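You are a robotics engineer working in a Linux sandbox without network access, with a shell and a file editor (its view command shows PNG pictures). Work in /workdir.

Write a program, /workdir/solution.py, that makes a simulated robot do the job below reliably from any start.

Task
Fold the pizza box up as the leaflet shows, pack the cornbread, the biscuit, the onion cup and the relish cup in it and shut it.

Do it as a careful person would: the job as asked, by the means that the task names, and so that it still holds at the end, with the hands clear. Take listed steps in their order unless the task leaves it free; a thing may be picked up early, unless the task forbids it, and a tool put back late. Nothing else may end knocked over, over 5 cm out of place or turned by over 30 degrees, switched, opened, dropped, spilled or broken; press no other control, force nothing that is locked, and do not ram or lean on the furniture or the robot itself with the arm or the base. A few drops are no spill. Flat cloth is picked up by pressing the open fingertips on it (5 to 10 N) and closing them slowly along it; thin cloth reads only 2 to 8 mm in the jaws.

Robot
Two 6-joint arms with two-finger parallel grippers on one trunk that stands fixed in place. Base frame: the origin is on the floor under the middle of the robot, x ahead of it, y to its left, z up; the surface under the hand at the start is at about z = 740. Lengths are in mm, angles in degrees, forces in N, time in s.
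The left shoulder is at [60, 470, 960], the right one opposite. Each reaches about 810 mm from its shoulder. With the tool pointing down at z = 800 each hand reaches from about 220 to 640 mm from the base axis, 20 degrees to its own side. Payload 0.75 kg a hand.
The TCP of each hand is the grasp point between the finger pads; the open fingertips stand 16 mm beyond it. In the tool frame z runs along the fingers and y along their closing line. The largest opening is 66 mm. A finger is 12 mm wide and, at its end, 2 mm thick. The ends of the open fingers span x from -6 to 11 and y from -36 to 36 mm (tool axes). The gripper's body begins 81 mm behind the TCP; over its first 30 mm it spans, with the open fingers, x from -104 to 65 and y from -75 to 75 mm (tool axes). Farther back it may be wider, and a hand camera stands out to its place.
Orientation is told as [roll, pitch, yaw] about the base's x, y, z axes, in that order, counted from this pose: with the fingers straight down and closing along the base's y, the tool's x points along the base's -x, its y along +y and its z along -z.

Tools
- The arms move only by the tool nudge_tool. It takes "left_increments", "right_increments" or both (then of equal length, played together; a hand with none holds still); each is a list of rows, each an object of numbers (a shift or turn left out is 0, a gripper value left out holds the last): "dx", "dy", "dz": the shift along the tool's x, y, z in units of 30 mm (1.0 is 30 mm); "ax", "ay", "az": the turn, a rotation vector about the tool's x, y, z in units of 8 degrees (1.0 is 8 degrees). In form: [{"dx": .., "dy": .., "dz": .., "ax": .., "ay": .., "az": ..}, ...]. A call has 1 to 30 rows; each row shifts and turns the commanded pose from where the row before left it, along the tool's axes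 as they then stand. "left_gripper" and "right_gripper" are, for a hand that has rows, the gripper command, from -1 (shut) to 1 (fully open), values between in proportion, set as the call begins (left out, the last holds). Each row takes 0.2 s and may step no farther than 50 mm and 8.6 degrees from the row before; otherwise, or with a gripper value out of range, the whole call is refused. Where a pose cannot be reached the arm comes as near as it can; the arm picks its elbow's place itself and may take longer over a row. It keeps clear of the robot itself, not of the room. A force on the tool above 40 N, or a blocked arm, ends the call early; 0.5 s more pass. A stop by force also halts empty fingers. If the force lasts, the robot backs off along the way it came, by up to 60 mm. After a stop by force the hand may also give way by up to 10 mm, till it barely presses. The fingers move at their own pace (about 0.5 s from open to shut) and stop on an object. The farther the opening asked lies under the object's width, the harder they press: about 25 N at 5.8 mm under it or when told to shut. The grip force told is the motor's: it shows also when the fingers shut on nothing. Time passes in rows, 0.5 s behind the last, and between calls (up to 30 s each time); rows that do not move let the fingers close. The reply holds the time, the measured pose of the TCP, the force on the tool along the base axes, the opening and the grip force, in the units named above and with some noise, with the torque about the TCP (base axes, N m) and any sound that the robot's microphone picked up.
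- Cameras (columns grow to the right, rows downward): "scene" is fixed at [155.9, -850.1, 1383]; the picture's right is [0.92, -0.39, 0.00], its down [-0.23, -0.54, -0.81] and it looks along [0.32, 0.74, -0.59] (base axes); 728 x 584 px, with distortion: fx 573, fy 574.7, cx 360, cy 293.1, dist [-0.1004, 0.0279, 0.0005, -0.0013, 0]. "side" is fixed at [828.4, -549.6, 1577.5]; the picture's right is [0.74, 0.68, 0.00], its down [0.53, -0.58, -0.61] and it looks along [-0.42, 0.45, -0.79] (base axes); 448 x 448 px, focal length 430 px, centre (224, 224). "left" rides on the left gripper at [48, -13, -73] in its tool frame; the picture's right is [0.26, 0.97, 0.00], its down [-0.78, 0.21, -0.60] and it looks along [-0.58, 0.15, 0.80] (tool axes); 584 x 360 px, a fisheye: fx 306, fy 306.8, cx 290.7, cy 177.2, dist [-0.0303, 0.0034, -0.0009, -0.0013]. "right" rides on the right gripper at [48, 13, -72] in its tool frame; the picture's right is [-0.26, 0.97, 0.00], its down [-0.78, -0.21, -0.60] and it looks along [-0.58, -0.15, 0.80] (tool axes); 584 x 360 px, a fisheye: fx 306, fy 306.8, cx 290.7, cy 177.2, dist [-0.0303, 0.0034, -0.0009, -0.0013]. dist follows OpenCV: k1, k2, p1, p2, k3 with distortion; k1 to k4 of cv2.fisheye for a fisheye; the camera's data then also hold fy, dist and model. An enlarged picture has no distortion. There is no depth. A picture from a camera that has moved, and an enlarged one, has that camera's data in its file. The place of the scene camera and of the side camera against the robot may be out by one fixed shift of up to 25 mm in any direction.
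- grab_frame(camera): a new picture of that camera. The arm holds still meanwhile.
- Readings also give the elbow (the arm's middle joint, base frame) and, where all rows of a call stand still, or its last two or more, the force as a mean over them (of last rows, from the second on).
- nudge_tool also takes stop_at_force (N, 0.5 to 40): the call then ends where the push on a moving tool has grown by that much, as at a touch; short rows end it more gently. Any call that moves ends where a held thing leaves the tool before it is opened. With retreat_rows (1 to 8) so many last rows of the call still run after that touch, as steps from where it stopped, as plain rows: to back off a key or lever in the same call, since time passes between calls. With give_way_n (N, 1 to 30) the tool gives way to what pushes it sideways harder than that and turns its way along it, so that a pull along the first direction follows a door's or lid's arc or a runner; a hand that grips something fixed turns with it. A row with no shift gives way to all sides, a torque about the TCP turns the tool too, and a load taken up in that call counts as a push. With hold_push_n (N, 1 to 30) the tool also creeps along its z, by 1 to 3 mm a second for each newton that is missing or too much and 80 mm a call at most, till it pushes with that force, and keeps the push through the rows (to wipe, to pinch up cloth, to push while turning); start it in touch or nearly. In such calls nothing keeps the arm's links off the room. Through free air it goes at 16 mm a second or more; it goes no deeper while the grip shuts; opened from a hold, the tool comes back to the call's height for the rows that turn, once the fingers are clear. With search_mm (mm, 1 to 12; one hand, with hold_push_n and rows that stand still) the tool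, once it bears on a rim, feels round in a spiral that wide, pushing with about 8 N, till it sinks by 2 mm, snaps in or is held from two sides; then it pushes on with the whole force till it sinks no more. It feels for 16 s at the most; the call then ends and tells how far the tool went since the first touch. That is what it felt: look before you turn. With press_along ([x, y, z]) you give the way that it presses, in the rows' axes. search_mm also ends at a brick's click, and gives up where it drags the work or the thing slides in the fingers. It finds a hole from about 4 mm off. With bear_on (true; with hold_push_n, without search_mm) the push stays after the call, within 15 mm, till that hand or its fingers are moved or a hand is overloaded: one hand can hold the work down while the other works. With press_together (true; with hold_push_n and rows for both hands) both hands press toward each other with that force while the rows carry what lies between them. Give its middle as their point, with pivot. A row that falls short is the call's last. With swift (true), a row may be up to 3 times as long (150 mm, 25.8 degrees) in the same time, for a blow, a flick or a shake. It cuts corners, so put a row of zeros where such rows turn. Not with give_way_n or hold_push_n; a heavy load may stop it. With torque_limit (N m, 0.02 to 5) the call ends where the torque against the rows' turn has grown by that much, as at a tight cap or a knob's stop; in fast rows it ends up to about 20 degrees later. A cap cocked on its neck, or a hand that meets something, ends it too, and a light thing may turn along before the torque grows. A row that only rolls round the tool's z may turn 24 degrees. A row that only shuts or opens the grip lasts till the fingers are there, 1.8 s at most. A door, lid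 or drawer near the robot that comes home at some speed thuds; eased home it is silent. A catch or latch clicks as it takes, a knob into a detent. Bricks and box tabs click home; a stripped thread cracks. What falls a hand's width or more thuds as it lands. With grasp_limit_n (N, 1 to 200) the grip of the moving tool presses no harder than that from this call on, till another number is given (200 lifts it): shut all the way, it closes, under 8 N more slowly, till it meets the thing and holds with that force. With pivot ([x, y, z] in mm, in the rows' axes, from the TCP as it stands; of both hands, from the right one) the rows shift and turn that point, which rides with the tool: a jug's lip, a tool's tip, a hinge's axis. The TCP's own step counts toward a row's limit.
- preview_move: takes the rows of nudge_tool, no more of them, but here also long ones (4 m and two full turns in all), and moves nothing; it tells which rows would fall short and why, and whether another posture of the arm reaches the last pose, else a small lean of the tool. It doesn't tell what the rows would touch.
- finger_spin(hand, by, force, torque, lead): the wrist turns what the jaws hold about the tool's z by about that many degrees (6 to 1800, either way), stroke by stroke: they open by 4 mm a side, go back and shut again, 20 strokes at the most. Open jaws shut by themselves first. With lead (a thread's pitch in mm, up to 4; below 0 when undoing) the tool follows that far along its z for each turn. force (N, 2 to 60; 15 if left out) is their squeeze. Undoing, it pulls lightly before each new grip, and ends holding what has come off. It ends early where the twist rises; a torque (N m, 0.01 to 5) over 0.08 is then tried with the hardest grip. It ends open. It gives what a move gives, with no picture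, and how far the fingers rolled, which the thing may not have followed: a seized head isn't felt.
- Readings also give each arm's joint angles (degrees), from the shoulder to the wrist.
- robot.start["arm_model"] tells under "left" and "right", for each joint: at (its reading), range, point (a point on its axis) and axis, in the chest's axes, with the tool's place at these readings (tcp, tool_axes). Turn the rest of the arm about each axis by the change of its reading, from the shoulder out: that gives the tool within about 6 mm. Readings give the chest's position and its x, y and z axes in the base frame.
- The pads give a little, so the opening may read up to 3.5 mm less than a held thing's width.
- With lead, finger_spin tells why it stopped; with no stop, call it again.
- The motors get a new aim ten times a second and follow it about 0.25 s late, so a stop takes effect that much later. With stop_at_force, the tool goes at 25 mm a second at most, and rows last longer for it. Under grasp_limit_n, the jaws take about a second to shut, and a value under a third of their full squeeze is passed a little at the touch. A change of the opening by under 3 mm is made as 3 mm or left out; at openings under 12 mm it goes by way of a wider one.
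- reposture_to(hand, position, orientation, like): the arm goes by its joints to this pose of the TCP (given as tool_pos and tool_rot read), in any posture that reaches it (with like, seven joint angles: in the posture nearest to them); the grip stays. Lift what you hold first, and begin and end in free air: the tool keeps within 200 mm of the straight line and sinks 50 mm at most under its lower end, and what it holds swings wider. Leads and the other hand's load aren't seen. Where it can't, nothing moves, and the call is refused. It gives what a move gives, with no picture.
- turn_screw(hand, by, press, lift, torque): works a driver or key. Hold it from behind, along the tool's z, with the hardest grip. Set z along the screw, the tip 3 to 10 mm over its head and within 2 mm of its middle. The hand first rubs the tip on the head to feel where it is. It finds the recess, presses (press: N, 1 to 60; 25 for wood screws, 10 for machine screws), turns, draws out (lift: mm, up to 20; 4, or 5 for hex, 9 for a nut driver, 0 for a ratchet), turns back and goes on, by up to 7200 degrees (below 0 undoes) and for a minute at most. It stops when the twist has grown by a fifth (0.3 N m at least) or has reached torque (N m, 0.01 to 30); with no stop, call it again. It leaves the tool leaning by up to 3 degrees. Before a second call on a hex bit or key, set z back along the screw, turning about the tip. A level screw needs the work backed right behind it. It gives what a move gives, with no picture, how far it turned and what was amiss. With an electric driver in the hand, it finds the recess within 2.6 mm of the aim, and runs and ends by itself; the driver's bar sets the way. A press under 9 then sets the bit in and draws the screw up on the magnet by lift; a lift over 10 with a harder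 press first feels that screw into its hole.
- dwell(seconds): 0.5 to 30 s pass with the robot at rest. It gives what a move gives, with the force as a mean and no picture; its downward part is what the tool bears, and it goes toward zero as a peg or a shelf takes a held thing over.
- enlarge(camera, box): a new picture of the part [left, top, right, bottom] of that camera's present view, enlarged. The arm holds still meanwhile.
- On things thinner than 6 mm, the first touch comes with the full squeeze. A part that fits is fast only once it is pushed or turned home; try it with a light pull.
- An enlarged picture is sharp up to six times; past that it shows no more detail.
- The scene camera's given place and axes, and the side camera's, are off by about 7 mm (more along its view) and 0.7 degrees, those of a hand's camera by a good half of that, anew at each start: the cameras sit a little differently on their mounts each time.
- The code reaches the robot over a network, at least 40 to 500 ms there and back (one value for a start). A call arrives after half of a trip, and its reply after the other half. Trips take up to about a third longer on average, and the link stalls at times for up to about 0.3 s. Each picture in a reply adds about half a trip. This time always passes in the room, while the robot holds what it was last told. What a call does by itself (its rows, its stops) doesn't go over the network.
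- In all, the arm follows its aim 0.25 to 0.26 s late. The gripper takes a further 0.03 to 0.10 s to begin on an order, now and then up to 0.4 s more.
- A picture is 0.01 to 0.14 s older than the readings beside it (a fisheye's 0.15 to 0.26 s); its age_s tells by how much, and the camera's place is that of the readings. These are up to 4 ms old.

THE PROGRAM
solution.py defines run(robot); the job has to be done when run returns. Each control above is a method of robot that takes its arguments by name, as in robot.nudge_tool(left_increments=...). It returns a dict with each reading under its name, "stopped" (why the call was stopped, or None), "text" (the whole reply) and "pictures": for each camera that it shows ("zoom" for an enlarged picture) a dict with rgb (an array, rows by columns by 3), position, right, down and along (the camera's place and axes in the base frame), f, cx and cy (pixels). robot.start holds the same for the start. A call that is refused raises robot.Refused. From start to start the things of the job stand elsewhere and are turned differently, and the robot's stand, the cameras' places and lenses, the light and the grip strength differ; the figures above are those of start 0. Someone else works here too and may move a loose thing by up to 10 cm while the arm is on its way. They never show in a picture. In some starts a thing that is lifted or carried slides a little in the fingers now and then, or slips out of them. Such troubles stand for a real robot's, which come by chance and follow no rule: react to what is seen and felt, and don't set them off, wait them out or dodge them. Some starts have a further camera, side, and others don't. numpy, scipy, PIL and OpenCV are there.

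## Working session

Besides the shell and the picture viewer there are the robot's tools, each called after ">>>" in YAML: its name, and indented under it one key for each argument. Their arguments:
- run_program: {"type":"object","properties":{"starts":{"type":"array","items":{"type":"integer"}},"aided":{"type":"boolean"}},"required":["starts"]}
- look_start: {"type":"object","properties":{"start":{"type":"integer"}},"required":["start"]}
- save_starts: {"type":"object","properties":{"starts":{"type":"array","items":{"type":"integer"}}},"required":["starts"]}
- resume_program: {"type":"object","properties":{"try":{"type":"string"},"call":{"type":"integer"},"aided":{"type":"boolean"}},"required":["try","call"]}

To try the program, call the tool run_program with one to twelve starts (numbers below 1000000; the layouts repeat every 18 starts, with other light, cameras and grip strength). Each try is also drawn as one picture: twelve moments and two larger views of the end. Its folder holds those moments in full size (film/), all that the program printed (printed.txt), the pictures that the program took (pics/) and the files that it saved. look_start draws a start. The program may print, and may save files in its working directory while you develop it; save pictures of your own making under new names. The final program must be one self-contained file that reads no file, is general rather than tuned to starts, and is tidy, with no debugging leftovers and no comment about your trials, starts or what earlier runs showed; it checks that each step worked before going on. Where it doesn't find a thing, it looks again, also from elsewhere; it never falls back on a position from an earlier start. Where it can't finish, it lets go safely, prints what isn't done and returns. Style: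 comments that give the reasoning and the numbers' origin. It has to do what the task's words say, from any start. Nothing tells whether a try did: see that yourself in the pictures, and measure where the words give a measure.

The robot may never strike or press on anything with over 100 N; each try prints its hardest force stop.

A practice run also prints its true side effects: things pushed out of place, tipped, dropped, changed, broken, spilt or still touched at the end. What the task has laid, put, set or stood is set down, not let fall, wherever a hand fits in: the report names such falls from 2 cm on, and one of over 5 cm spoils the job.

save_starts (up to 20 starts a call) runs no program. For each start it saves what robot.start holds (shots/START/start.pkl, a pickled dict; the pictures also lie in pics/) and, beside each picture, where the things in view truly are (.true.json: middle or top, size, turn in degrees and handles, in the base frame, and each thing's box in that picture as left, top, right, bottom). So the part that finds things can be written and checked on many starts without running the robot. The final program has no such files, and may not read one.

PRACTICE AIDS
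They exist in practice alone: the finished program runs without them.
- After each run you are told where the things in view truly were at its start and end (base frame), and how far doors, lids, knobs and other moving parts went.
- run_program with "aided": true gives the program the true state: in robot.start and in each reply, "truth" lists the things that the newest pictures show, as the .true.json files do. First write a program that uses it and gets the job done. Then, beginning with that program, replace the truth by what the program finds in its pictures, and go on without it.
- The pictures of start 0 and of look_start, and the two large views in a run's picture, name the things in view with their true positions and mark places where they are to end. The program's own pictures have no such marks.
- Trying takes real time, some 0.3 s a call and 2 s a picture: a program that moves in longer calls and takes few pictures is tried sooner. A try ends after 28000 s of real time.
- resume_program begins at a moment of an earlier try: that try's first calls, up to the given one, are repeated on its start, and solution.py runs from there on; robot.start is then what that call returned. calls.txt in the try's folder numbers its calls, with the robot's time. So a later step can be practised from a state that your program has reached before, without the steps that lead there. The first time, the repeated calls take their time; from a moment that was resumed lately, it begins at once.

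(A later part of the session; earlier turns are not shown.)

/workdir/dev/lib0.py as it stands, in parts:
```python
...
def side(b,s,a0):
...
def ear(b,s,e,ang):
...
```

```bash
cd /workdir && ls dev runs
```

```text
dev:
body.py
build.py
cal.pkl
cal.py
cal2.py
cam.py
dry.py
e1.py
e2.py
e3.py
e4.py
e5.py
e6.py
e7.py
e8.py
e9.py
lib0.py
p.sh
tile.py

runs:
002_start0
003_start0
004_start0
005_start0
005_start1
005_start2
006_start0
007_start0
008_start0
009_start0
010_start0
011_start0
012_start0
013_start0
014_start0
015_start0
016_start0
017_start0
018_start0
019_start0
020_start0
021_start0
022_start0
023_start0
```

```bash
cd /workdir && cat dev/lib0.py
```

```text
import numpy as np, cv2, pickle
from scipy.spatial.transform import Rotation as Ro
A=lambda *v: np.array(v,float)
R0=np.diag([-1.,1,-1])
UP=A(0,0,1)
def rot(r): return Ro.from_euler('xyz',r,degrees=True).as_matrix()@R0
def unit(v): v=np.asarray(v,float); return v/np.linalg.norm(v)
def turn(ax,deg): return Ro.from_rotvec(unit(ax)*np.radians(deg)).as_matrix()
def frame(z,y):
    z=unit(z); y=np.asarray(y,float); y=unit(y-z*(y@z)); return np.stack([np.cross(y,z),y,z],1)
SH={'left':A(60,470,960),'right':A(60,-470,960)}
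L1,L2,L3=305.9,300.,199.7
LO=np.radians([-175,-104+11.2,2-11.2+0,-175,-105,-175]);HI=np.radians([175,70+11.2,178,175,126,175])
def Rz(a): c,s=np.cos(a),np.sin(a); return np.array([[c,-s,0],[s,c,0],[0,0,1]])
def Ry(a): c,s=np.cos(a),np.sin(a); return np.array([[c,0,s],[0,1,0],[-s,0,c]])
def fk(side,q):
    R=Rz(q[0])@Ry(q[1]); p=SH[side]+R[:,2]*L1
    R=R@Ry(q[2]); p=p+R[:,2]*L2
    R=R@Rz(q[3])@Ry(q[4])@Rz(q[5])
    return p+R[:,2]*L3,R
def ik(side,p,R):
    w=p-R[:,2]*L3-SH[side]; d=np.linalg.norm(w)
    c=(d*d-L1*L1-L2*L2)/(2*L1*L2)
    e=np.arccos(np.clip(c,-1,1))
    a=np.arctan2(w[1],w[0]); s=np.arctan2(np.hypot(w[0],w[1]),w[2])-np.arctan2(L2*np.sin(e),L1+L2*np.cos(e))
    M=(Rz(a)@Ry(s+e)).T@R
    return A(a,s,e,np.arctan2(M[1,2],M[0,2]),np.arccos(np.clip(M[2,2],-1,1)),np.arctan2(M[2,1],-M[2,0]))
def project(pic,P):
    P=np.asarray(P,float); R=np.array([pic['right'],pic['down'],pic['along']],float)
    q=(P-np.asarray(pic['position'],float))@R.T
    z=np.maximum(q[...,2],1e-6); x=q[...,0]/z; y=q[...,1]/z
    d=pic.get('dist')
    if d is not None and pic.get('model')=='fisheye':
        r=np.hypot(q[...,0],q[...,1])+1e-9; t=np.arctan2(r,q[...,2]); t2=t*t
        td=t*(1+t2*(d[0]+t2*(d[1]+t2*(d[2]+t2*d[3])))); x=q[...,0]/r*td; y=q[...,1]/r*td
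    elif d is not None:
        r2=x*x+y*y; k=1+r2*(d[0]+r2*(d[1]+r2*d[4]))
        x,y=x*k+2*d[2]*x*y+d[3]*(r2+2*x*x),y*k+d[2]*(r2+2*y*y)+2*d[3]*x*y
    return np.stack([pic['f']*x+pic['cx'],pic.get('fy',pic['f'])*y+pic['cy']],-1)
def sag(side,q,F=None,at=None):
    R=Rz(q[0]);ax=[UP,R[:,1]];pt=[SH[side],SH[side]];R=R@Ry(q[1]);p=SH[side]+R[:,2]*L1;ax.append(R[:,1]);pt.append(p);el=p
    R=R@Ry(q[2]);p=p+R[:,2]*L2;ax.append(R[:,2]);pt.append(p);R=R@Rz(q[3]);ax.append(R[:,1]);pt.append(p);R=R@Ry(q[4]);ax.append(R[:,2]);pt.append(p);R=R@Rz(q[5])
    ms=[(1,.8,(SH[side]+el)/2),(2,.75,(el+p)/2),(5,.8,p+R@A(-6,0,100))]
    tau=np.array([sum(m*9.81e-3*ax[j]@np.cross(c-pt[j],-UP) for k,m,c in ms if k>=j) for j in range(6)])
    if F is not None: return np.cross(ax,at-np.array(pt))@F/1000/KP
    return np.radians(tau*[0,.12,.17,.5,.5,0])
KP=A(150,265,227,20,45,10)
FRIC=np.radians([.12,.65,.5,.12,.1,.25])
OFF={'left':np.radians([-0.8,0.4,-0.9,2.2,0.7,-1.7]),'right':np.radians([0.4,-0.3,0.3,-0.8,-0.7,-0.8])}
TIP=A(2,0,16)
def FING(sg,w=66): return A(2,sg*(w/2+1),16)
np.set_printoptions(precision=1,suppress=True,linewidth=200)
SHORT={'right side':'ns','left side':'fs','right front ear':'nfe','left front ear':'ffe','right back ear':'nbe','left back ear':'fbe','front wall':'fw','wall top':'wt','inner wall':'iw','back wall':'bw','lid':'lid','right lid wing':'nw','left lid wing':'fwg','lid flap':'lf'}
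class Bot:
    def __init__(s,robot,cmd=None):
        s.robot=robot; s.r=robot.start; s.log=[]; s.cams=dict(robot.start.get('pictures',{})); s.n=0
        s.cmd={h:fk(h,s.q(h)-sag(h,s.q(h))) for h in SH}; s.want={h:s.pose(h) for h in SH}; s.lead={h:np.zeros(6) for h in SH}; s.force={h:(np.zeros(3),TIP) for h in SH}
    def q(s,h): return ik(h,np.array(s.r[h+'_tool_pos']),rot(s.r[h+'_tool_rot']))
    def pose(s,h): return fk(h,s.q(h)+OFF[h])
    def aim(s,h,g,G,F=None,pt=TIP):
        if F is not None: s.force[h]=(F,pt)
        q=ik(h,g,G); dq=q-ik(h,*s.want[h]); s.want[h]=(g,G)
        if q[2]<.15 or q[1]>1.40 or q[4]>2.18 or q[4]<.1 or abs(q[5])>3: print('  LIMIT',h,np.degrees(q))
        s.lead[h]=np.clip(s.lead[h]+dq*4,-FRIC,FRIC)
        return fk(h,q-OFF[h]-sag(h,q)+s.lead[h]+sag(h,q,s.force[h][0],g+G@s.force[h][1]))
    def box(s):
        t=s.truth()['pizza box']; s.C=np.r_[t['centre'][:2],752.]; s.B=Rz(np.radians(t['yaw']+180)); return lambda *p: s.C+s.B@A(*p)
    def tip(s,h,pt=TIP): p,R=s.pose(h); return p+R@pt
    def line(s,h,goals,pt=TIP,step=25,ang=6):
        p,R=s.want[h]; p=p+R@pt; out=[]
        for g,G in goals:
            G=R if G is None else G; g=np.asarray(g,float)
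            v=Ro.from_matrix(R.T@G).as_rotvec()
            n=int(max(1,np.ceil(np.linalg.norm(g-p)/step),np.ceil(np.degrees(np.linalg.norm(v))/ang)))
            for k in range(1,n+1):
                Rk=R@Ro.from_rotvec(v*k/n).as_matrix(); out.append((p+(g-p)*k/n-Rk@pt,Rk))
            p,R=g,G
        return out
    def play(s,paths,grip={},**kw):
        n=max(len(v) for v in paths.values())
        for k0 in range(0,n,30):
            args=dict(kw)
            for h,path in paths.items():
                rows=[]; p,R=s.cmd[h]
                for k in range(k0,min(n,k0+30)):
                    g,G=s.aim(h,*path[min(k,len(path)-1)])
                    d=R.T@(g-p)/30; a=np.degrees(Ro.from_matrix(R.T@G).as_rotvec())/8
                    rows.append(dict(zip(('dx','dy','dz','ax','ay','az'),map(float,np.r_[d,a])))); p,R=g,G
                s.cmd[h]=(p,R); args[h+'_increments']=rows
                if h in grip: args[h+'_gripper']=float(np.clip(grip[h]/33-1,-1,1))
            s.r=s.robot.nudge_tool(**args); s.n+=1
            s.log.append(dict(n=s.n,paths={h:v[k0:k0+30] for h,v in paths.items()},cmd=dict(s.cmd),st=pickle.dumps((s.cmd,s.want,s.lead,s.force)),r={k:v for k,v in s.r.items() if k!='pictures'}))
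            ex=[l for l in s.r['text'].split('\n') if not l.startswith(('clock','left_','right_','chest','stop')) and 'allow a turn' not in l]
            if s.r['stopped'] or ex or 'sound' in s.r: print('  !!',s.n,s.r['stopped'],ex,s.r.get('sound'))
            if s.r['stopped'] or any('out of reach' in l for l in ex): raise RuntimeError('stopped')
        return s.r
    def go(s,h,g,G=None,pt=TIP,step=25,grip=None,**kw):
        goals=[(g,G)]
        if G is not None and np.trace(G.T@s.want[h][1])<1:
            m,M=fk(h,(ik(h,*s.want[h])+ik(h,g-G@pt,G))/2);goals.insert(0,((s.want[h][0]+s.want[h][1]@pt+g)/2,M))
        return s.play({h:s.line(h,goals,pt,step)},{} if grip is None else {h:grip},**kw)
    def press(s,h,F,pt=TIP,n=4):
        F0=s.force[h][0]; return s.play({h:[s.want[h]+(F0+(F-F0)*(k+1)/n,pt) for k in range(n)]})
    def dq(s,h): return np.round(np.degrees(s.q(h)+OFF[h]-ik(h,*s.want[h])),2)
    def grip(s,h,w,n=3,**kw): return s.play({h:[s.want[h]]*n},{h:w},**kw)
    def grab(s,c):
        r=s.robot.grab_frame(camera=c); s.n+=1; s.cams[c]=r['pictures'][c]; s.last=r
        s.log.append(dict(n=s.n,pic=c,r={k:v for k,v in s.r.items() if k!='pictures'},truth=r.get('truth')))
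        return r['pictures'][c]
    def zoom(s,c,P,size):
        if c not in s.cams: s.grab(c)
        pic=s.cams[c]; u,v=project(pic,P); h=size/2*pic['f']/np.linalg.norm(P-pic['position']); H,W=pic['rgb'].shape[:2]
        r=s.robot.enlarge(camera=c,box=[int(max(0,u-h)),int(max(0,v-h*H/W)),int(min(W,u+h)),int(min(H,v+h*H/W))]); s.n+=1; s.last=r
        return r['pictures']['zoom']
    def truth(s,r=None):
        return {t['name'].replace('pizza box ',''):t for t in (r or s.r).get('truth',[])}
    def show(s,tag,h=None,pt=TIP,r=None):
        T=s.truth(r); b=T.get('pizza box',{})
        o=f"{s.n} {tag} box {b.get('centre')} {b.get('yaw')} t{b.get('tilt')} "+' '.join(f"{SHORT.get(k,k)}={t['now']:.0f}" for k,t in T.items() if abs(t.get('now',0))>0.5)
        if h: 
            p,R=s.want[h]; o+=f" | tip {(s.tip(h,pt)-s.C)@s.B} lag {s.tip(h,pt)-p-R@pt} F {np.array(s.r[h+'_contact_force'])} o {s.r[h+'_opening']}"
        print(o)
    def end(s):
        pickle.dump(s.log,open('log.pkl','wb')); print('\n'*3000)
def run(robot):
    import traceback
    global BOT
    BOT=b=Bot(robot)
    if 'STATE' in globals(): b.cmd,b.want,b.lead,b.force=pickle.loads(STATE); b.n=CALL
    try: main(b)
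    except RuntimeError: b.show('abort'); b.grab('side'); b.grab('scene')
    except Exception: traceback.print_exc(); print(traceback.format_exc())
    b.end()
def radial(h,P,tilt):
    d=unit((P-SH[h])*[1,1,0]);t=np.radians(tilt);return frame(d*np.sin(t)-UP*np.cos(t),np.cross(UP,d))
cs=lambda a:np.cos(np.radians(a)); sn=lambda a:np.sin(np.radians(a))

def hold(b,x,y,F=16,tilt=30,h='left',w=66,az=None):
    W=b.box();P=W(x,y,3)
    b.go(h,P+UP*70,radial(h,P if az is None else SH[h]+A(cs(az),sn(az),0),tilt),grip=w)
    b.go(h,P+UP*10,step=12);b.go(h,P+UP*4,step=2);b.press(h,-UP*F)
def unhold(b,up=40,h='left'):
    b.press(h,0*UP);p,R=b.want[h];b.go(h,p+R@TIP+UP*up)
def dwell(b,t):
    while t>0: b.r=b.robot.dwell(seconds=min(t,30));b.n+=1;t-=30
X,Y=A(1,0,0),A(0,1,0)
def okq(h,P,R,pt):
    q=np.degrees(ik(h,P-R@pt,R));return q[1]<77 and q[2]>22 and 12<q[4]<122 and abs(q[5])<170 and abs(q[3])<170
def lean(h,Ps,R,pt,axis=X,a0=0):
    for a in sorted(range(-56,57,2),key=lambda a:abs(a-a0)):
        Q=turn(axis,a)@R
        if all(okq(h,P,Q,pt) for P in Ps): return Q
    print('NO LEAN',h,Ps);raise RuntimeError
def across(b,h): return frame(-UP,b.B@X*(1 if h=='left' else -1))
def fing(R,d,w=66,back=0): return A(2,np.sign(R[:,1]@d)*(w/2+.096*back),16-back)
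def xlean(b,h,Ps,r,pt,a0=0):
    T=turn(b.B@Y,-r);return lean(h,Ps,T@across(b,h),pt,T@b.B@X,a0)
def settle(b,h,pt,n=2,lim=12):
    p,R=b.want[h];g=p+R@pt;c=g.copy()
    for k in range(n):
        c+=g-b.tip(h,pt);c=g+(c-g)*min(1,lim/np.linalg.norm(c-g));b.go(h,c,pt=pt,step=3)
def park(b,h,z=150):
    p,R=b.want[h];t=p+R@TIP;t[2]=max(t[2],752+z);P=A(330,230 if h=='left' else -430,752+z+40)
    b.play({h:b.line(h,[(t,None),(P,radial(h,P,0))],step=35,ang=7)})

def drag(b,h,x,y,goal,n=3):
    W=b.box();P=W(x,y,4);b.go(h,P+UP*80,frame(-UP,Y) if h=='right' else radial(h,P,25),grip=66);b.go(h,P,step=10);b.press(h,-UP*10)
    for k in range(n):
        d=np.r_[goal-np.array(b.truth()['pizza box']['centre'][:2]),0]
        if np.linalg.norm(d)<3: break
        p,R=b.want[h];b.go(h,p+R@TIP+d*1.15,step=6);b.show('drag',h)
    unhold(b,60,h)
def roll(b):
    W=b.box();h='right';L='left';y=65;f=fing(across(b,L),-X)
    u=lambda a:A(-cs(a),0,sn(a))
    def arc(t):
        k=min(1,t/25);return W(*(A(91.5,y,1.5)+183*u(t)+(43.5-12*k)*u(1.18*t)+(8.5-7*k)*u(1.18*t-90)))
    G=lambda t:xlean(b,L,[arc(t)],np.interp(t,[4,12],[13,25]),f,np.interp(t,[0,62],[-18,-26]))
    b.go(h,W(102,-50,60),frame(A(-sn(10),0,-cs(10)),b.B@Y));b.go(h,W(102,-50,10),step=12);b.go(h,W(102,-50,4),step=2);b.press(h,-UP*18);W=b.box()
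    b.go(L,W(-153,y,60),G(0),f);b.go(L,W(-153,y,-5),pt=f,step=10);b.go(L,W(-135,y,-6),pt=f,step=5);b.show('under',L,f)
    b.play({L:b.line(L,[(arc(t),G(t)) for t in np.r_[1:6,6:55:2]],f,10)});b.show('rolled',L,f)
    p,R=b.want[L];g=p+R@f
    for w in (44,22,0): b.play({L:b.line(L,[(g,None)],fing(R,-X,w),4)},{L:w})
    dwell(b,2);b.show('pinched',L)
    b.press(h,0*UP);b.go(h,W(135,-50,50),step=8);b.go(h,W(130,-150,130));b.show('unpinned',L)
    b.go(L,W(-91.5,y,38),xlean(b,L,[W(-91.5,y,38)],0,TIP,-20),step=12);dwell(b,2);b.show('down',L)
    b.go(L,W(-113,y,32),xlean(b,L,[W(-113,y,32)],25,TIP,-20),step=8);b.grip(L,66);b.go(L,W(-113,y+40,120));b.show('free')
    W=b.box();b.go(h,W(0,-143,80),across(b,h));b.go(h,W(0,-143,4),step=8);b.press(h,-UP*8);dwell(b,3);unhold(b,90,h);b.show('flat');b.grab('side')
def side(b,s,a0):
    h='right';y=-60;W=b.box()
    G=lambda a,t=0:turn(b.B@Y,s*(90-a))@turn(b.B@X,t)@across(b,h)
    at=lambda a,r=31:W(s*(91.5+r*cs(a)),y,1.5+r*sn(a))
    f=fing(G(90),s*X,66,22);P=at(a0,53.5)+s*b.B@X*17;P[2]=max(P[2],752+25)
    b.go(h,P+UP*70,G(80,14),f,grip=66)
    hold(b,0,66,18,36);W=b.box()
    b.go(h,P,pt=f,step=8);b.show('astride',h,f)
    b.play({h:b.line(h,[(at(a,53.5),G(max(a,80),14)) for a in np.linspace(a0,93,12)],f,6)});b.show('upright',h,f)
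    for w in (44,22,0): b.go(h,at(90),G(90,14),fing(G(90),s*X,w),4,w)
    b.show('pinch',h);unhold(b,30);b.go('left',W(-20,130,100))
    b.play({h:b.line(h,[(at(a),G(a,14)) for a in range(95,141,5)])});dwell(b,3);b.show('over',h);print(b.dq(h))
    b.play({h:b.line(h,[(at(a),G(a,14)) for a in range(134,79,-6)])});b.grip(h,50);b.go(h,at(80)+UP*70);b.show('set',h)
def ear(b,s,e,ang):
    W=b.box();h='right';d0=-1 if e*s>0 else 1
    def at(a):
        d=b.B@A(-s*sn(a),e*cs(a),0)
        return W(s*94,e*93,30+5*min(1,a/7)+2*sn(a))+42*d,frame(-UP,np.cross(UP,d*e*d0))
    P,R=at(0)
    b.go(h,P+UP*55,R,grip=40);b.go(h,P,step=10);b.grip(h,0);b.show('pinch',h)
    b.play({h:b.line(h,[at(a) for a in np.linspace(0,70,11)[1:]],ang=8)});b.show('ear half',h)
    b.play({h:b.line(h,[at(a) for a in np.linspace(70,ang,13)[1:]],ang=8)});dwell(b,3);b.show('ear',h);print(b.dq(h),b.r['right_torque'])
    b.play({h:b.line(h,[at(a) for a in np.linspace(ang,85,10)[1:]],ang=8)});b.grip(h,30);b.go(h,at(85)[0]+UP*55);b.show('ear set')
```

```bash
cd /workdir && cat dev/e9.py dev/build.py dev/dry.py dev/p.sh dev/tile.py dev/body.py
```

```text
def main(b):
    b.box();park(b,'left')
    side(b,1,26);side(b,-1,46)
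    b.grab('side')
    hold(b,66,194,az=-72,w=34,tilt=37,F=22)
    ear(b,-1,-1,150);ear(b,1,-1,150);ear(b,-1,1,145)
    park(b,'right',80);unhold(b,40);hold(b,-45,185)
    ear(b,1,1,145)
    park(b,'right');unhold(b,100);park(b,'left');W=b.box()
    b.zoom('side',W(0,0,20),420)
import sys,glob,pickle
s=open('/workdir/dev/lib0.py').read()+open(f'/workdir/dev/{sys.argv[1]}.py').read()
if len(sys.argv)>2:
    L=pickle.load(open(glob.glob(f'/workdir/runs/{sys.argv[2]}*/log.pkl')[0],'rb'));c=int(sys.argv[3])
    s+='\nCALL=%d\nSTATE=%r\n'%(c,[l for l in L if 'st' in l and l['n']<=c][-1]['st'])
open('/workdir/solution.py','w').write(s)
import sys,json,os;sys.path.insert(0,'/workdir/dev')
from lib0 import *
n=sys.argv[1] if len(sys.argv)>1 else '0'
from body import *
from scipy.spatial import cKDTree
BODY={h:body(h) for h in SH};WID={h:66 for h in SH}
_=np.array([[x,y,z] for x in(-17,17) for y in(-75,0,75) for z in(-72,-100)]+[[62,y,-78] for y in(-20,20)]+[[x,y,z] for x in(-60,-104) for y in(-22,22) for z in(-95,-135)]+[[0,0,-140],[0,0,-200]],float)
class Fake:
    class Refused(Exception): pass
    def __init__(s):
        s.start=pickle.load(open(f'/workdir/shots/{n}/start.pkl','rb'));s.start['truth']=json.load(open(f'/workdir/shots/{n}/pics/000_scene.true.json'))['things']
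        if len(sys.argv)>2:
            for t in s.start['truth']:
                if t['name']=='pizza box': t['centre'][:2]=map(float,sys.argv[2:4])
        s.r=dict(s.start);s.c={};s.n=0
        for h in SH: q=ik(h,np.array(s.r[h+'_tool_pos']),rot(s.r[h+'_tool_rot']));s.c[h]=fk(h,q-sag(h,q))
        if 'STATE' in g: s.c=pickle.loads(g['STATE'])[0]
    def nudge_tool(s,**k):
        s.n+=1;s.r=dict(s.r);msg=set()
        for h in SH:
            if h+'_gripper' in k: WID[h]=33*(k[h+'_gripper']+1)
            for row in k.get(h+'_increments',[]):
                p,R=s.c[h];d=30*A(*[row.get(a,0) for a in('dx','dy','dz')]);w=8*A(*[row.get(a,0) for a in('ax','ay','az')])
                if np.linalg.norm(d)>50 or np.linalg.norm(w)>8.6: msg.add('STEP '+h)
                s.c[h]=(p+R@d,R@Ro.from_rotvec(np.radians(w)).as_matrix());q=ik(h,*s.c[h]);D=np.degrees(q)
                if D[1]>81 or D[2]<3 or D[4]>125 or D[4]<5 or abs(D[5])>174 or abs(D[3])>174: lim=D.round();msg.add('LIMIT '+h)
                p,R=fk(h,q+sag(h,q));s.r[h+'_tool_pos']=list(p);s.r[h+'_tool_rot']=list(Ro.from_matrix(R@R0).as_euler('xyz',degrees=True))
                Q=p+np.vstack([BODY[h],fingers(WID[h])])@R.T
                if Q[:len(BODY[h]),2].min()<735: msg.add('BODYLOW '+h)
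                if ((Q[:,0]<192)&(Q[:,2]<842)).any(): msg.add('PLATFORM '+h)
        Wn=g['BOT'].want;a,b=[Wn[h][0]+np.vstack([BODY[h],fingers(WID[h])])@Wn[h][1].T for h in SH];dd=cKDTree(a).query(b)[0];d=dd.min()
        if d<20: msg.add('CLOSE %d at %s L %s R %s'%(d,(b[dd.argmin()]-g['BOT'].C).round(),(Wn['left'][0]-g['BOT'].C).round(),(Wn['right'][0]-g['BOT'].C).round()))
        if msg: sys.stderr.write(f"{s.n} {msg} {lim if any('LIM' in m for m in msg) else ''}\n")
        return s.r
    def grab_frame(s,camera): s.n+=1;return s.r
    def preview_move(s,**k): return dict(text="")
    def dwell(s,seconds): return s.r
    def enlarge(s,camera,box): s.n+=1;return dict(s.r,pictures={'zoom':s.r['pictures'][camera]})
src=open('/workdir/solution.py').read();os.chdir('/tmp');g={}
import io,contextlib
with contextlib.redirect_stdout(io.StringIO()): exec(src,g);g['run'](Fake())
print('dry ok')
d=$(ls -d /workdir/runs/* | tail -1); grep -v '^$' $d/printed.txt
import sys,cv2,numpy as np,glob,os
def tile(files,cols,w,out):
    ims=[]
    for f in files:
        im=cv2.imread(f) if isinstance(f,str) else f
        im=cv2.resize(im,(w,int(im.shape[0]*w/im.shape[1])),interpolation=cv2.INTER_AREA)
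        if isinstance(f,str): cv2.putText(im,os.path.basename(f)[:-4],(3,16),0,.5,(0,255,255),1)
        ims.append(im)
    rows=[]
    for k in range(0,len(ims),cols):
        r=ims[k:k+cols];h=max(i.shape[0] for i in r)
        r=[np.pad(i,((0,h-i.shape[0]),(0,0),(0,0))) for i in r]+[np.zeros((h,w,3),np.uint8)]*(cols-len(r))
        rows.append(np.hstack(r))
    cv2.imwrite(out,np.vstack(rows))
if __name__=='__main__':
    d=sys.argv[1]
    d=sorted(glob.glob('runs/*'))[-1] if d=='-' else sorted(glob.glob(f'runs/{d}*'))[0]
    fs=sorted(glob.glob(d+'/pics/*.png'))
    sel=sys.argv[4:]
    fs=[f for s in sel for f in fs if s in os.path.basename(f)] if sel else [f for f in fs if '000_' not in f]
    tile(fs,int(sys.argv[2]),int(sys.argv[3]),'pics/t.png')
import numpy as np
def blk(x0,x1,y0,y1,z0,z1,s=9):
    g=np.stack(np.meshgrid(*[np.linspace(a,b,max(2,int(abs(b-a)/s)+1)) for a,b in((x0,x1),(y0,y1),(z0,z1))],indexing='ij'),-1)
    m=np.ones(g.shape[:3],bool);m[1:-1,1:-1,1:-1]=0;return g[m]
def body(h):
    c=13 if h=='right' else -13
    return np.vstack([blk(-20,20,-75,75,-72,-102),blk(-25,35,-30,30,-100,-140),blk(-108,-60,-22,22,-94,-140),blk(-60,-25,-12,12,-115,-135),blk(40,64,c-10,c+10,-68,-92),blk(-25,25,-28,28,-140,-220)])
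def fingers(w):
    o=[]
    for d in np.arange(0,84,6):
        hw=min(5+.325*d,28);y0=.096*d;y1=min(1.7+.445*d,27)
        o+=[[2+x,sg*(w/2+y),16-d] for x in np.linspace(-hw,hw,5) for y in(y0,y1) for sg in(1,-1)]
    return np.array(o)
```

View /workdir/start0/pics/000_scene.png

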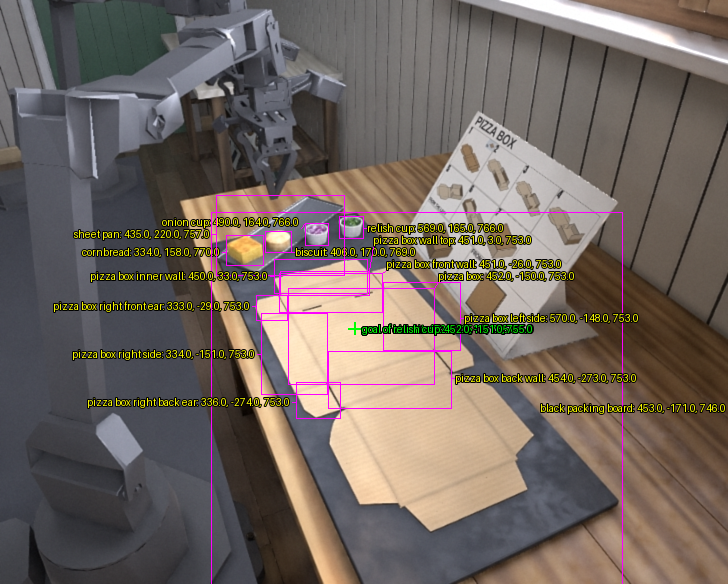

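```bash
cd /workdir && python3 - <<'E'
import re
s=open('dev/lib0.py').read()
a=s.index('def side(b');c=s.index('def ear(')
t=s[a:c].replace(',14)',',yt)').replace("y=-60;","y=-60;yt=14 if s<0 else 0;")
open('dev/lib0.py','w').write(s[:a]+t+s[c:])
E
python3 dev/build.py e9 022 35; python3 dev/dry.py 0 394 -198
```

```text
dry ok8 {'CLOSE 5 at [ 25.  50. 158.] L [-5. 73. 21.] R [ 55. -57.  47.]'} 
9 {'CLOSE 17 at [ 47.  51. 161.] L [-5. 73. 21.] R [ 71. -57.  48.]'} 
61 {'CLOSE 10 at [ 38. 166. 165.] L [ 60. 203.  21.] R [-55. 107.  53.]'} 
76 {'CLOSE 19 at [  2. 150. 145.] L [-51. 190.  22.] R [ 55. 108.  53.]'} 
```

```bash
cd /workdir && sed -i 's/y=-60;yt=14 if s<0 else 0;/y=-62;yt=14 if s<0 else 3;/; s/    hold(b,0,66,18,36);W=b.box()/    hold(b,-s*10,70,18,38);W=b.box()/' dev/lib0.py; python3 dev/build.py e9 022 35; python3 dev/dry.py 0 394 -198
```

```text
dry ok61 {'CLOSE 10 at [ 38. 166. 165.] L [ 60. 203.  21.] R [-55. 107.  53.]'} 
76 {'CLOSE 19 at [  2. 150. 145.] L [-51. 190.  22.] R [ 55. 108.  53.]'} 
```

>>> resume_program:
  try: "022_start0"
  call: 35
  aided: true

```text
start 0: the program ran to its end; ended at 272 s after 91 calls; force stops 0; side effects: none; picture: runs/024_start0/film.png
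truly, at the start (base frame, mm): pizza box middle [452.0, -150.0, 753.0], turned -179.0 degrees; cornbread middle [334.0, 158.0, 770.0], turned -68.0 degrees; pizza box inside top [452.0, -151.0, 755.0], turned -179.0 degrees; biscuit middle [406.0, 170.0, 769.0], turned 103.0 degrees; onion cup middle [490.0, 164.0, 766.0], turned 91.0 degrees; relish cup middle [569.0, 165.0, 766.0], turned 91.0 degrees; sheet pan middle [435.0, 220.0, 757.0], turned 126.0 degrees; pizza box right side middle [334.0, -151.0, 753.0], turned to 0.0 degrees (shut 90.0, open 0.0); pizza box right front ear middle [333.0, -29.0, 753.0], turned to -0.0 degrees (shut 90.0, open 0.0); black packing board middle [453.0, -171.0, 746.0], turned -89.0 degrees; pizza box front wall middle [451.0, -26.0, 753.0], turned to -0.0 degrees (shut 90.0, open 0.0); pizza box right back ear middle [336.0, -274.0, 753.0], turned to 0.0 degrees (shut 90.0, open 0.0); pizza box inner wall middle [450.0, 33.0, 753.0], turned to 0.0 degrees (shut 90.0, open 0.0); pizza box wall top middle [451.0, 3.0, 753.0], turned to -0.0 degrees (shut 90.0, open 0.0); pizza box back wall middle [454.0, -273.0, 753.0], turned to -0.0 degrees (shut 90.0, open 0.0); pizza box left side middle [570.0, -148.0, 753.0], turned to 0.0 degrees (shut 90.0, open 0.0)
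truly, at the end (base frame, mm): pizza box middle [381.0, -197.0, 754.0], turned 177.0 degrees; cornbread middle [334.0, 159.0, 770.0], turned -68.0 degrees; pizza box inside top [381.0, -199.0, 755.0], turned 177.0 degrees; biscuit middle [406.0, 170.0, 769.0], turned 103.0 degrees; onion cup middle [490.0, 164.0, 766.0], turned 91.0 degrees; relish cup middle [569.0, 165.0, 766.0], turned 91.0 degrees; pizza box lid middle [370.0, -438.0, 757.0], turned to -2.3 degrees (shut 90.0, open 0.0); pizza box right lid wing middle [262.0, -437.0, 757.0], turned to 0.0 degrees (shut 90.0, open 0.0); pizza box right back ear middle [309.0, -290.0, 785.0], turned to 85.0 degrees (shut 90.0, open 0.0); sheet pan middle [435.0, 221.0, 757.0], turned 126.0 degrees; pizza box back wall middle [376.0, -321.0, 755.0], turned to 3.0 degrees (shut 90.0, open 0.0); pizza box lid flap middle [365.0, -552.0, 758.0], turned to 0.0 degrees (shut 90.0, open 0.0); pizza box left back ear middle [445.0, -297.0, 785.0], turned to 84.6 degrees (shut 90.0, open 0.0); pizza box left lid wing middle [478.0, -447.0, 757.0], turned to 1.3 degrees (shut 90.0, open 0.0); pizza box right side middle [285.0, -193.0, 780.0], turned to 79.1 degrees (shut 90.0, open 0.0); pizza box left side middle [478.0, -202.0, 780.0], turned to 79.1 degrees (shut 90.0, open 0.0)
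truly, parts that move: pizza box right side turns from 90 (shut) to 0 (open) degrees: 0 at the start, 0 to 138.4 on the way, 79.1 at the end; pizza box right front ear turns from 90 (shut) to 0 (open) degrees: -0 at the start, -5.6 to 146.1 on the way, 83.2 at the end; pizza box front wall turns from 90 (shut) to 0 (open) degrees: -0 at the start, -6 to 0.6 on the way, -1.3 at the end; pizza box right back ear turns from 90 (shut) to 0 (open) degrees: 0 at the start, -5.7 to 149.8 on the way, 85 at the end; pizza box inner wall turns from 90 (shut) to 0 (open) degrees: 0 at the start, 0 to 2.9 on the way, 0.6 at the end; pizza box wall top turns from 90 (shut) to 0 (open) degrees: -0 at the start, -0.1 to 1.8 on the way, 0.5 at the end; pizza box back wall turns from 90 (shut) to 0 (open) degrees: -0 at the start, -0 to 3.1 on the way, 3 at the end; pizza box left side turns from 90 (shut) to 0 (open) degrees: 0 at the start, 0 to 138.4 on the way, 79.1 at the end
```

```bash
cd /workdir && sh dev/p.sh; python3 dev/tile.py - 3 448
```

```text
42 astride box [393.0, -198.0, 753.0] -180.0 t0 fs=26 fbe=1 ns=46 bw=3 | tip [156.5 -61.8  24.4] lag [-0.1  0.2 -0.6] F [2.6 0.7 3.2] o 66.0
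43 upright box [389.0, -199.0, 753.0] 178.0 t0 fbe=-1 fs=83 bw=2 ns=46 | tip [ 93.7 -68.9  53.8] lag [ 5.  -6.9 -1.1] F [13.5  3.  -4.9] o 66.0
46 pinch box [389.0, -199.0, 753.0] 178.0 t0 fs=86 fbe=-1 bw=2 ns=45 | tip [ 87.6 -64.6  32.1] lag [-3.9 -2.6 -0.4] F [-13.7  -6.3   5.4] o 2.2
51 over box [397.0, -199.0, 753.0] 178.0 t0 fs=138 fbe=-6 bw=2 ffe=-6 ns=45 | tip [ 68.7 -63.7  21.7] lag [ 1.  -1.7  0.3] F [2.1 0.7 6.1] o 2.1
[-0.1  0.1  0.1 -0.1  0.5  0.5]
54 set box [391.0, -201.0, 753.0] -180.0 t0 fs=79 fbe=-1 fw=1 ffe=-1 bw=2 ns=45 | tip [ 98.1 -60.1  98.2] lag [ 1.2  1.9 -3.8] F [ 0.8  0.7 -3.5] o 50.4
60 astride box [390.0, -199.0, 753.0] -180.0 t0 fw=1 ns=45 nbe=-1 ffe=-1 fs=79 bw=2 | tip [-146.2  -64.4   39.5] lag [-1.6 -0.4 -0.5] F [0.7 1.4 3. ] o 66.0
61 upright box [390.0, -199.0, 753.0] -180.0 t0 fw=1 ns=85 nbe=-1 ffe=-1 bw=2 fs=79 | tip [-96.4 -60.2  54.4] lag [-7.7  1.8 -0.5] F [-10.7  -3.7   2.9] o 66.0
64 pinch box [391.0, -198.0, 753.0] -179.0 t0 fw=1 ns=88 nbe=-1 ffe=-1 fs=79 bw=2 | tip [-89.6 -61.5  32.4] lag [ 1.9  0.5 -0.1] F [ 9.4  5.3 -2.8] o 2.1
69 over box [388.0, -199.0, 753.0] -180.0 t0 ns=138 nbe=-6 bw=2 nfe=-6 ffe=-1 fs=78 | tip [-69.8 -59.3  22.4] lag [-2.1  2.7  1. ] F [-7.1 -2.5  5.1] o 2.1
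[ 0.4 -0.  -0.   0.3  0.2 -0. ]
72 set box [390.0, -199.0, 753.0] 180.0 t0 nbe=-1 ns=79 nfe=-1 ffe=-1 bw=2 fs=78 | tip [-96.2 -61.2 102.5] lag [0.7 0.8 0.4] F [-1.5 -1.3 -5.1] o 50.4
81 pinch box [389.0, -199.0, 754.0] 179.0 t0 nbe=-2 iw=1 ffe=-1 fw=-2 bw=2 ns=88 lid=-2 nfe=-1 | tip [ -94.1 -134.4   28.3] lag [-0.   0.6 -1.7] F [2.8 0.9 1. ] o 2.2
82 ear half box [388.0, -199.0, 759.0] 179.0 t1 nbe=69 bw=2 iw=2 wt=1 ffe=-1 fw=-2 ns=90 lid=-2 fbe=-1 | tip [ -55.7 -106.7   36.4] lag [-1.2  0.7 -0.5] F [-5.2 -2.9 -0.1] o 2.0
84 ear box [387.0, -199.0, 758.0] 179.0 t0 nbe=150 ns=88 iw=2 wt=2 ffe=-1 fw=-4 bw=2 nfe=-1 fs=78 | tip [-74.6 -56.8  34.4] lag [-1.6 -0.1 -1.6] F [ 6.2  5.4 -5.7] o 2.1
[-0.   0.2  0.2  0.4 -0.2  0.1] [-0.27, -0.06, -0.05]
87 ear set box [387.0, -199.0, 754.0] 179.0 t0 iw=1 nbe=85 wt=1 ffe=-1 fw=-2 bw=3 ns=79 fbe=-1 nfe=-1
90 pinch box [386.0, -198.0, 754.0] 178.0 t0 ffe=-1 bw=2 fw=-1 fwg=1 fs=90 lid=-2 nbe=85 | tip [  90.5 -134.8   28. ] lag [-3.5  0.3 -2. ] F [ 1.5 -0.3  4.8] o 1.9
91 ear half box [386.0, -198.0, 757.0] 178.0 t1 fbe=69 iw=1 bw=2 wt=1 ffe=-1 fw=-2 fs=89 nbe=85 lid=-2 | tip [  51.6 -107.6   34.2] lag [-3.  -0.2 -2.7] F [ 9.3  3.3 -4.8] o 2.0
93 ear box [385.0, -198.0, 756.0] 178.0 t0 fbe=149 fs=88 iw=1 wt=1 ffe=-1 fw=-2 bw=2 nbe=85 nfe=-1 | tip [ 69.9 -57.1  32.5] lag [-3.1 -0.4 -3.5] F [-5.4 -2.3  0.7] o 2.0
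[ 0.1  0.2  0.4  0.1 -0.1  0.1] [-0.19, 0.16, 0.14]
96 ear set box [386.0, -198.0, 754.0] 178.0 t0 fbe=85 ffe=-1 fw=-1 bw=3 fs=79 nbe=85 nfe=-1
99 pinch box [386.0, -198.0, 754.0] 178.0 t0 ffe=-1 ns=88 fs=79 nbe=85 | tip [-93.  135.6  28.6] lag [ 1.   0.6 -1.4] F [2.1 1.3 3. ] o 2.1
100 ear half box [386.0, -198.0, 755.0] 178.0 t1 nfe=70 iw=2 fw=-4 wt=1 ffe=-1 ns=88 fs=79 nbe=85 | tip [-51.  106.6  33.6] lag [ 3.5 -0.9 -3.3] F [ 8.8  9.  -5. ] o 2.0
102 ear box [385.0, -198.0, 759.0] 178.0 t1 nfe=146 ns=88 iw=2 wt=1 ffe=-1 fw=-1 nbe=85 fs=79 bw=3 | tip [-68.7  56.5  33.5] lag [ 1.1 -2.2 -2.7] F [ 7.4  6.6 -4.8] o 2.0
[-0.2  0.1  0.5 -0.2 -0.7  0.6] [-0.06, -0.03, 0.0]
105 ear set box [384.0, -198.0, 754.0] 178.0 t0 iw=1 nfe=83 ffe=-1 fw=-1 ns=79 fs=79 nbe=85
115 pinch box [384.0, -197.0, 754.0] 178.0 t0 nfe=83 fs=89 ns=79 fbe=85 | tip [ 92.5 134.7  25.5] lag [-1.5 -0.2 -4.5] F [-5.  -5.1  3. ] o 2.0
116 ear half box [383.0, -197.0, 755.0] 178.0 t1 ffe=70 iw=1 fw=-2 nfe=83 fs=88 ns=79 fbe=85 nbe=85 | tip [ 52.3 106.6  29.6] lag [-2.3 -0.7 -7.2] F [11.6 10.5 -4.7] o 2.0
118 ear box [382.0, -197.0, 760.0] 178.0 t1 ffe=145 iw=2 wt=1 fs=87 fw=-3 nfe=83 fbe=85 ns=79 bw=3 | tip [66.7 58.7 33.3] lag [-3.2  0.3 -2.9] F [-5.8 -3.9 -1.1] o 2.0
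[ 0.2  0.3 -0.   0.   0.4  0.5] [0.02, 0.0, -0.13]
121 ear set box [381.0, -197.0, 754.0] 177.0 t0 iw=1 wt=1 ffe=83 fw=-2 nfe=83 fs=79 ns=79 fbe=85 nbe=85
```

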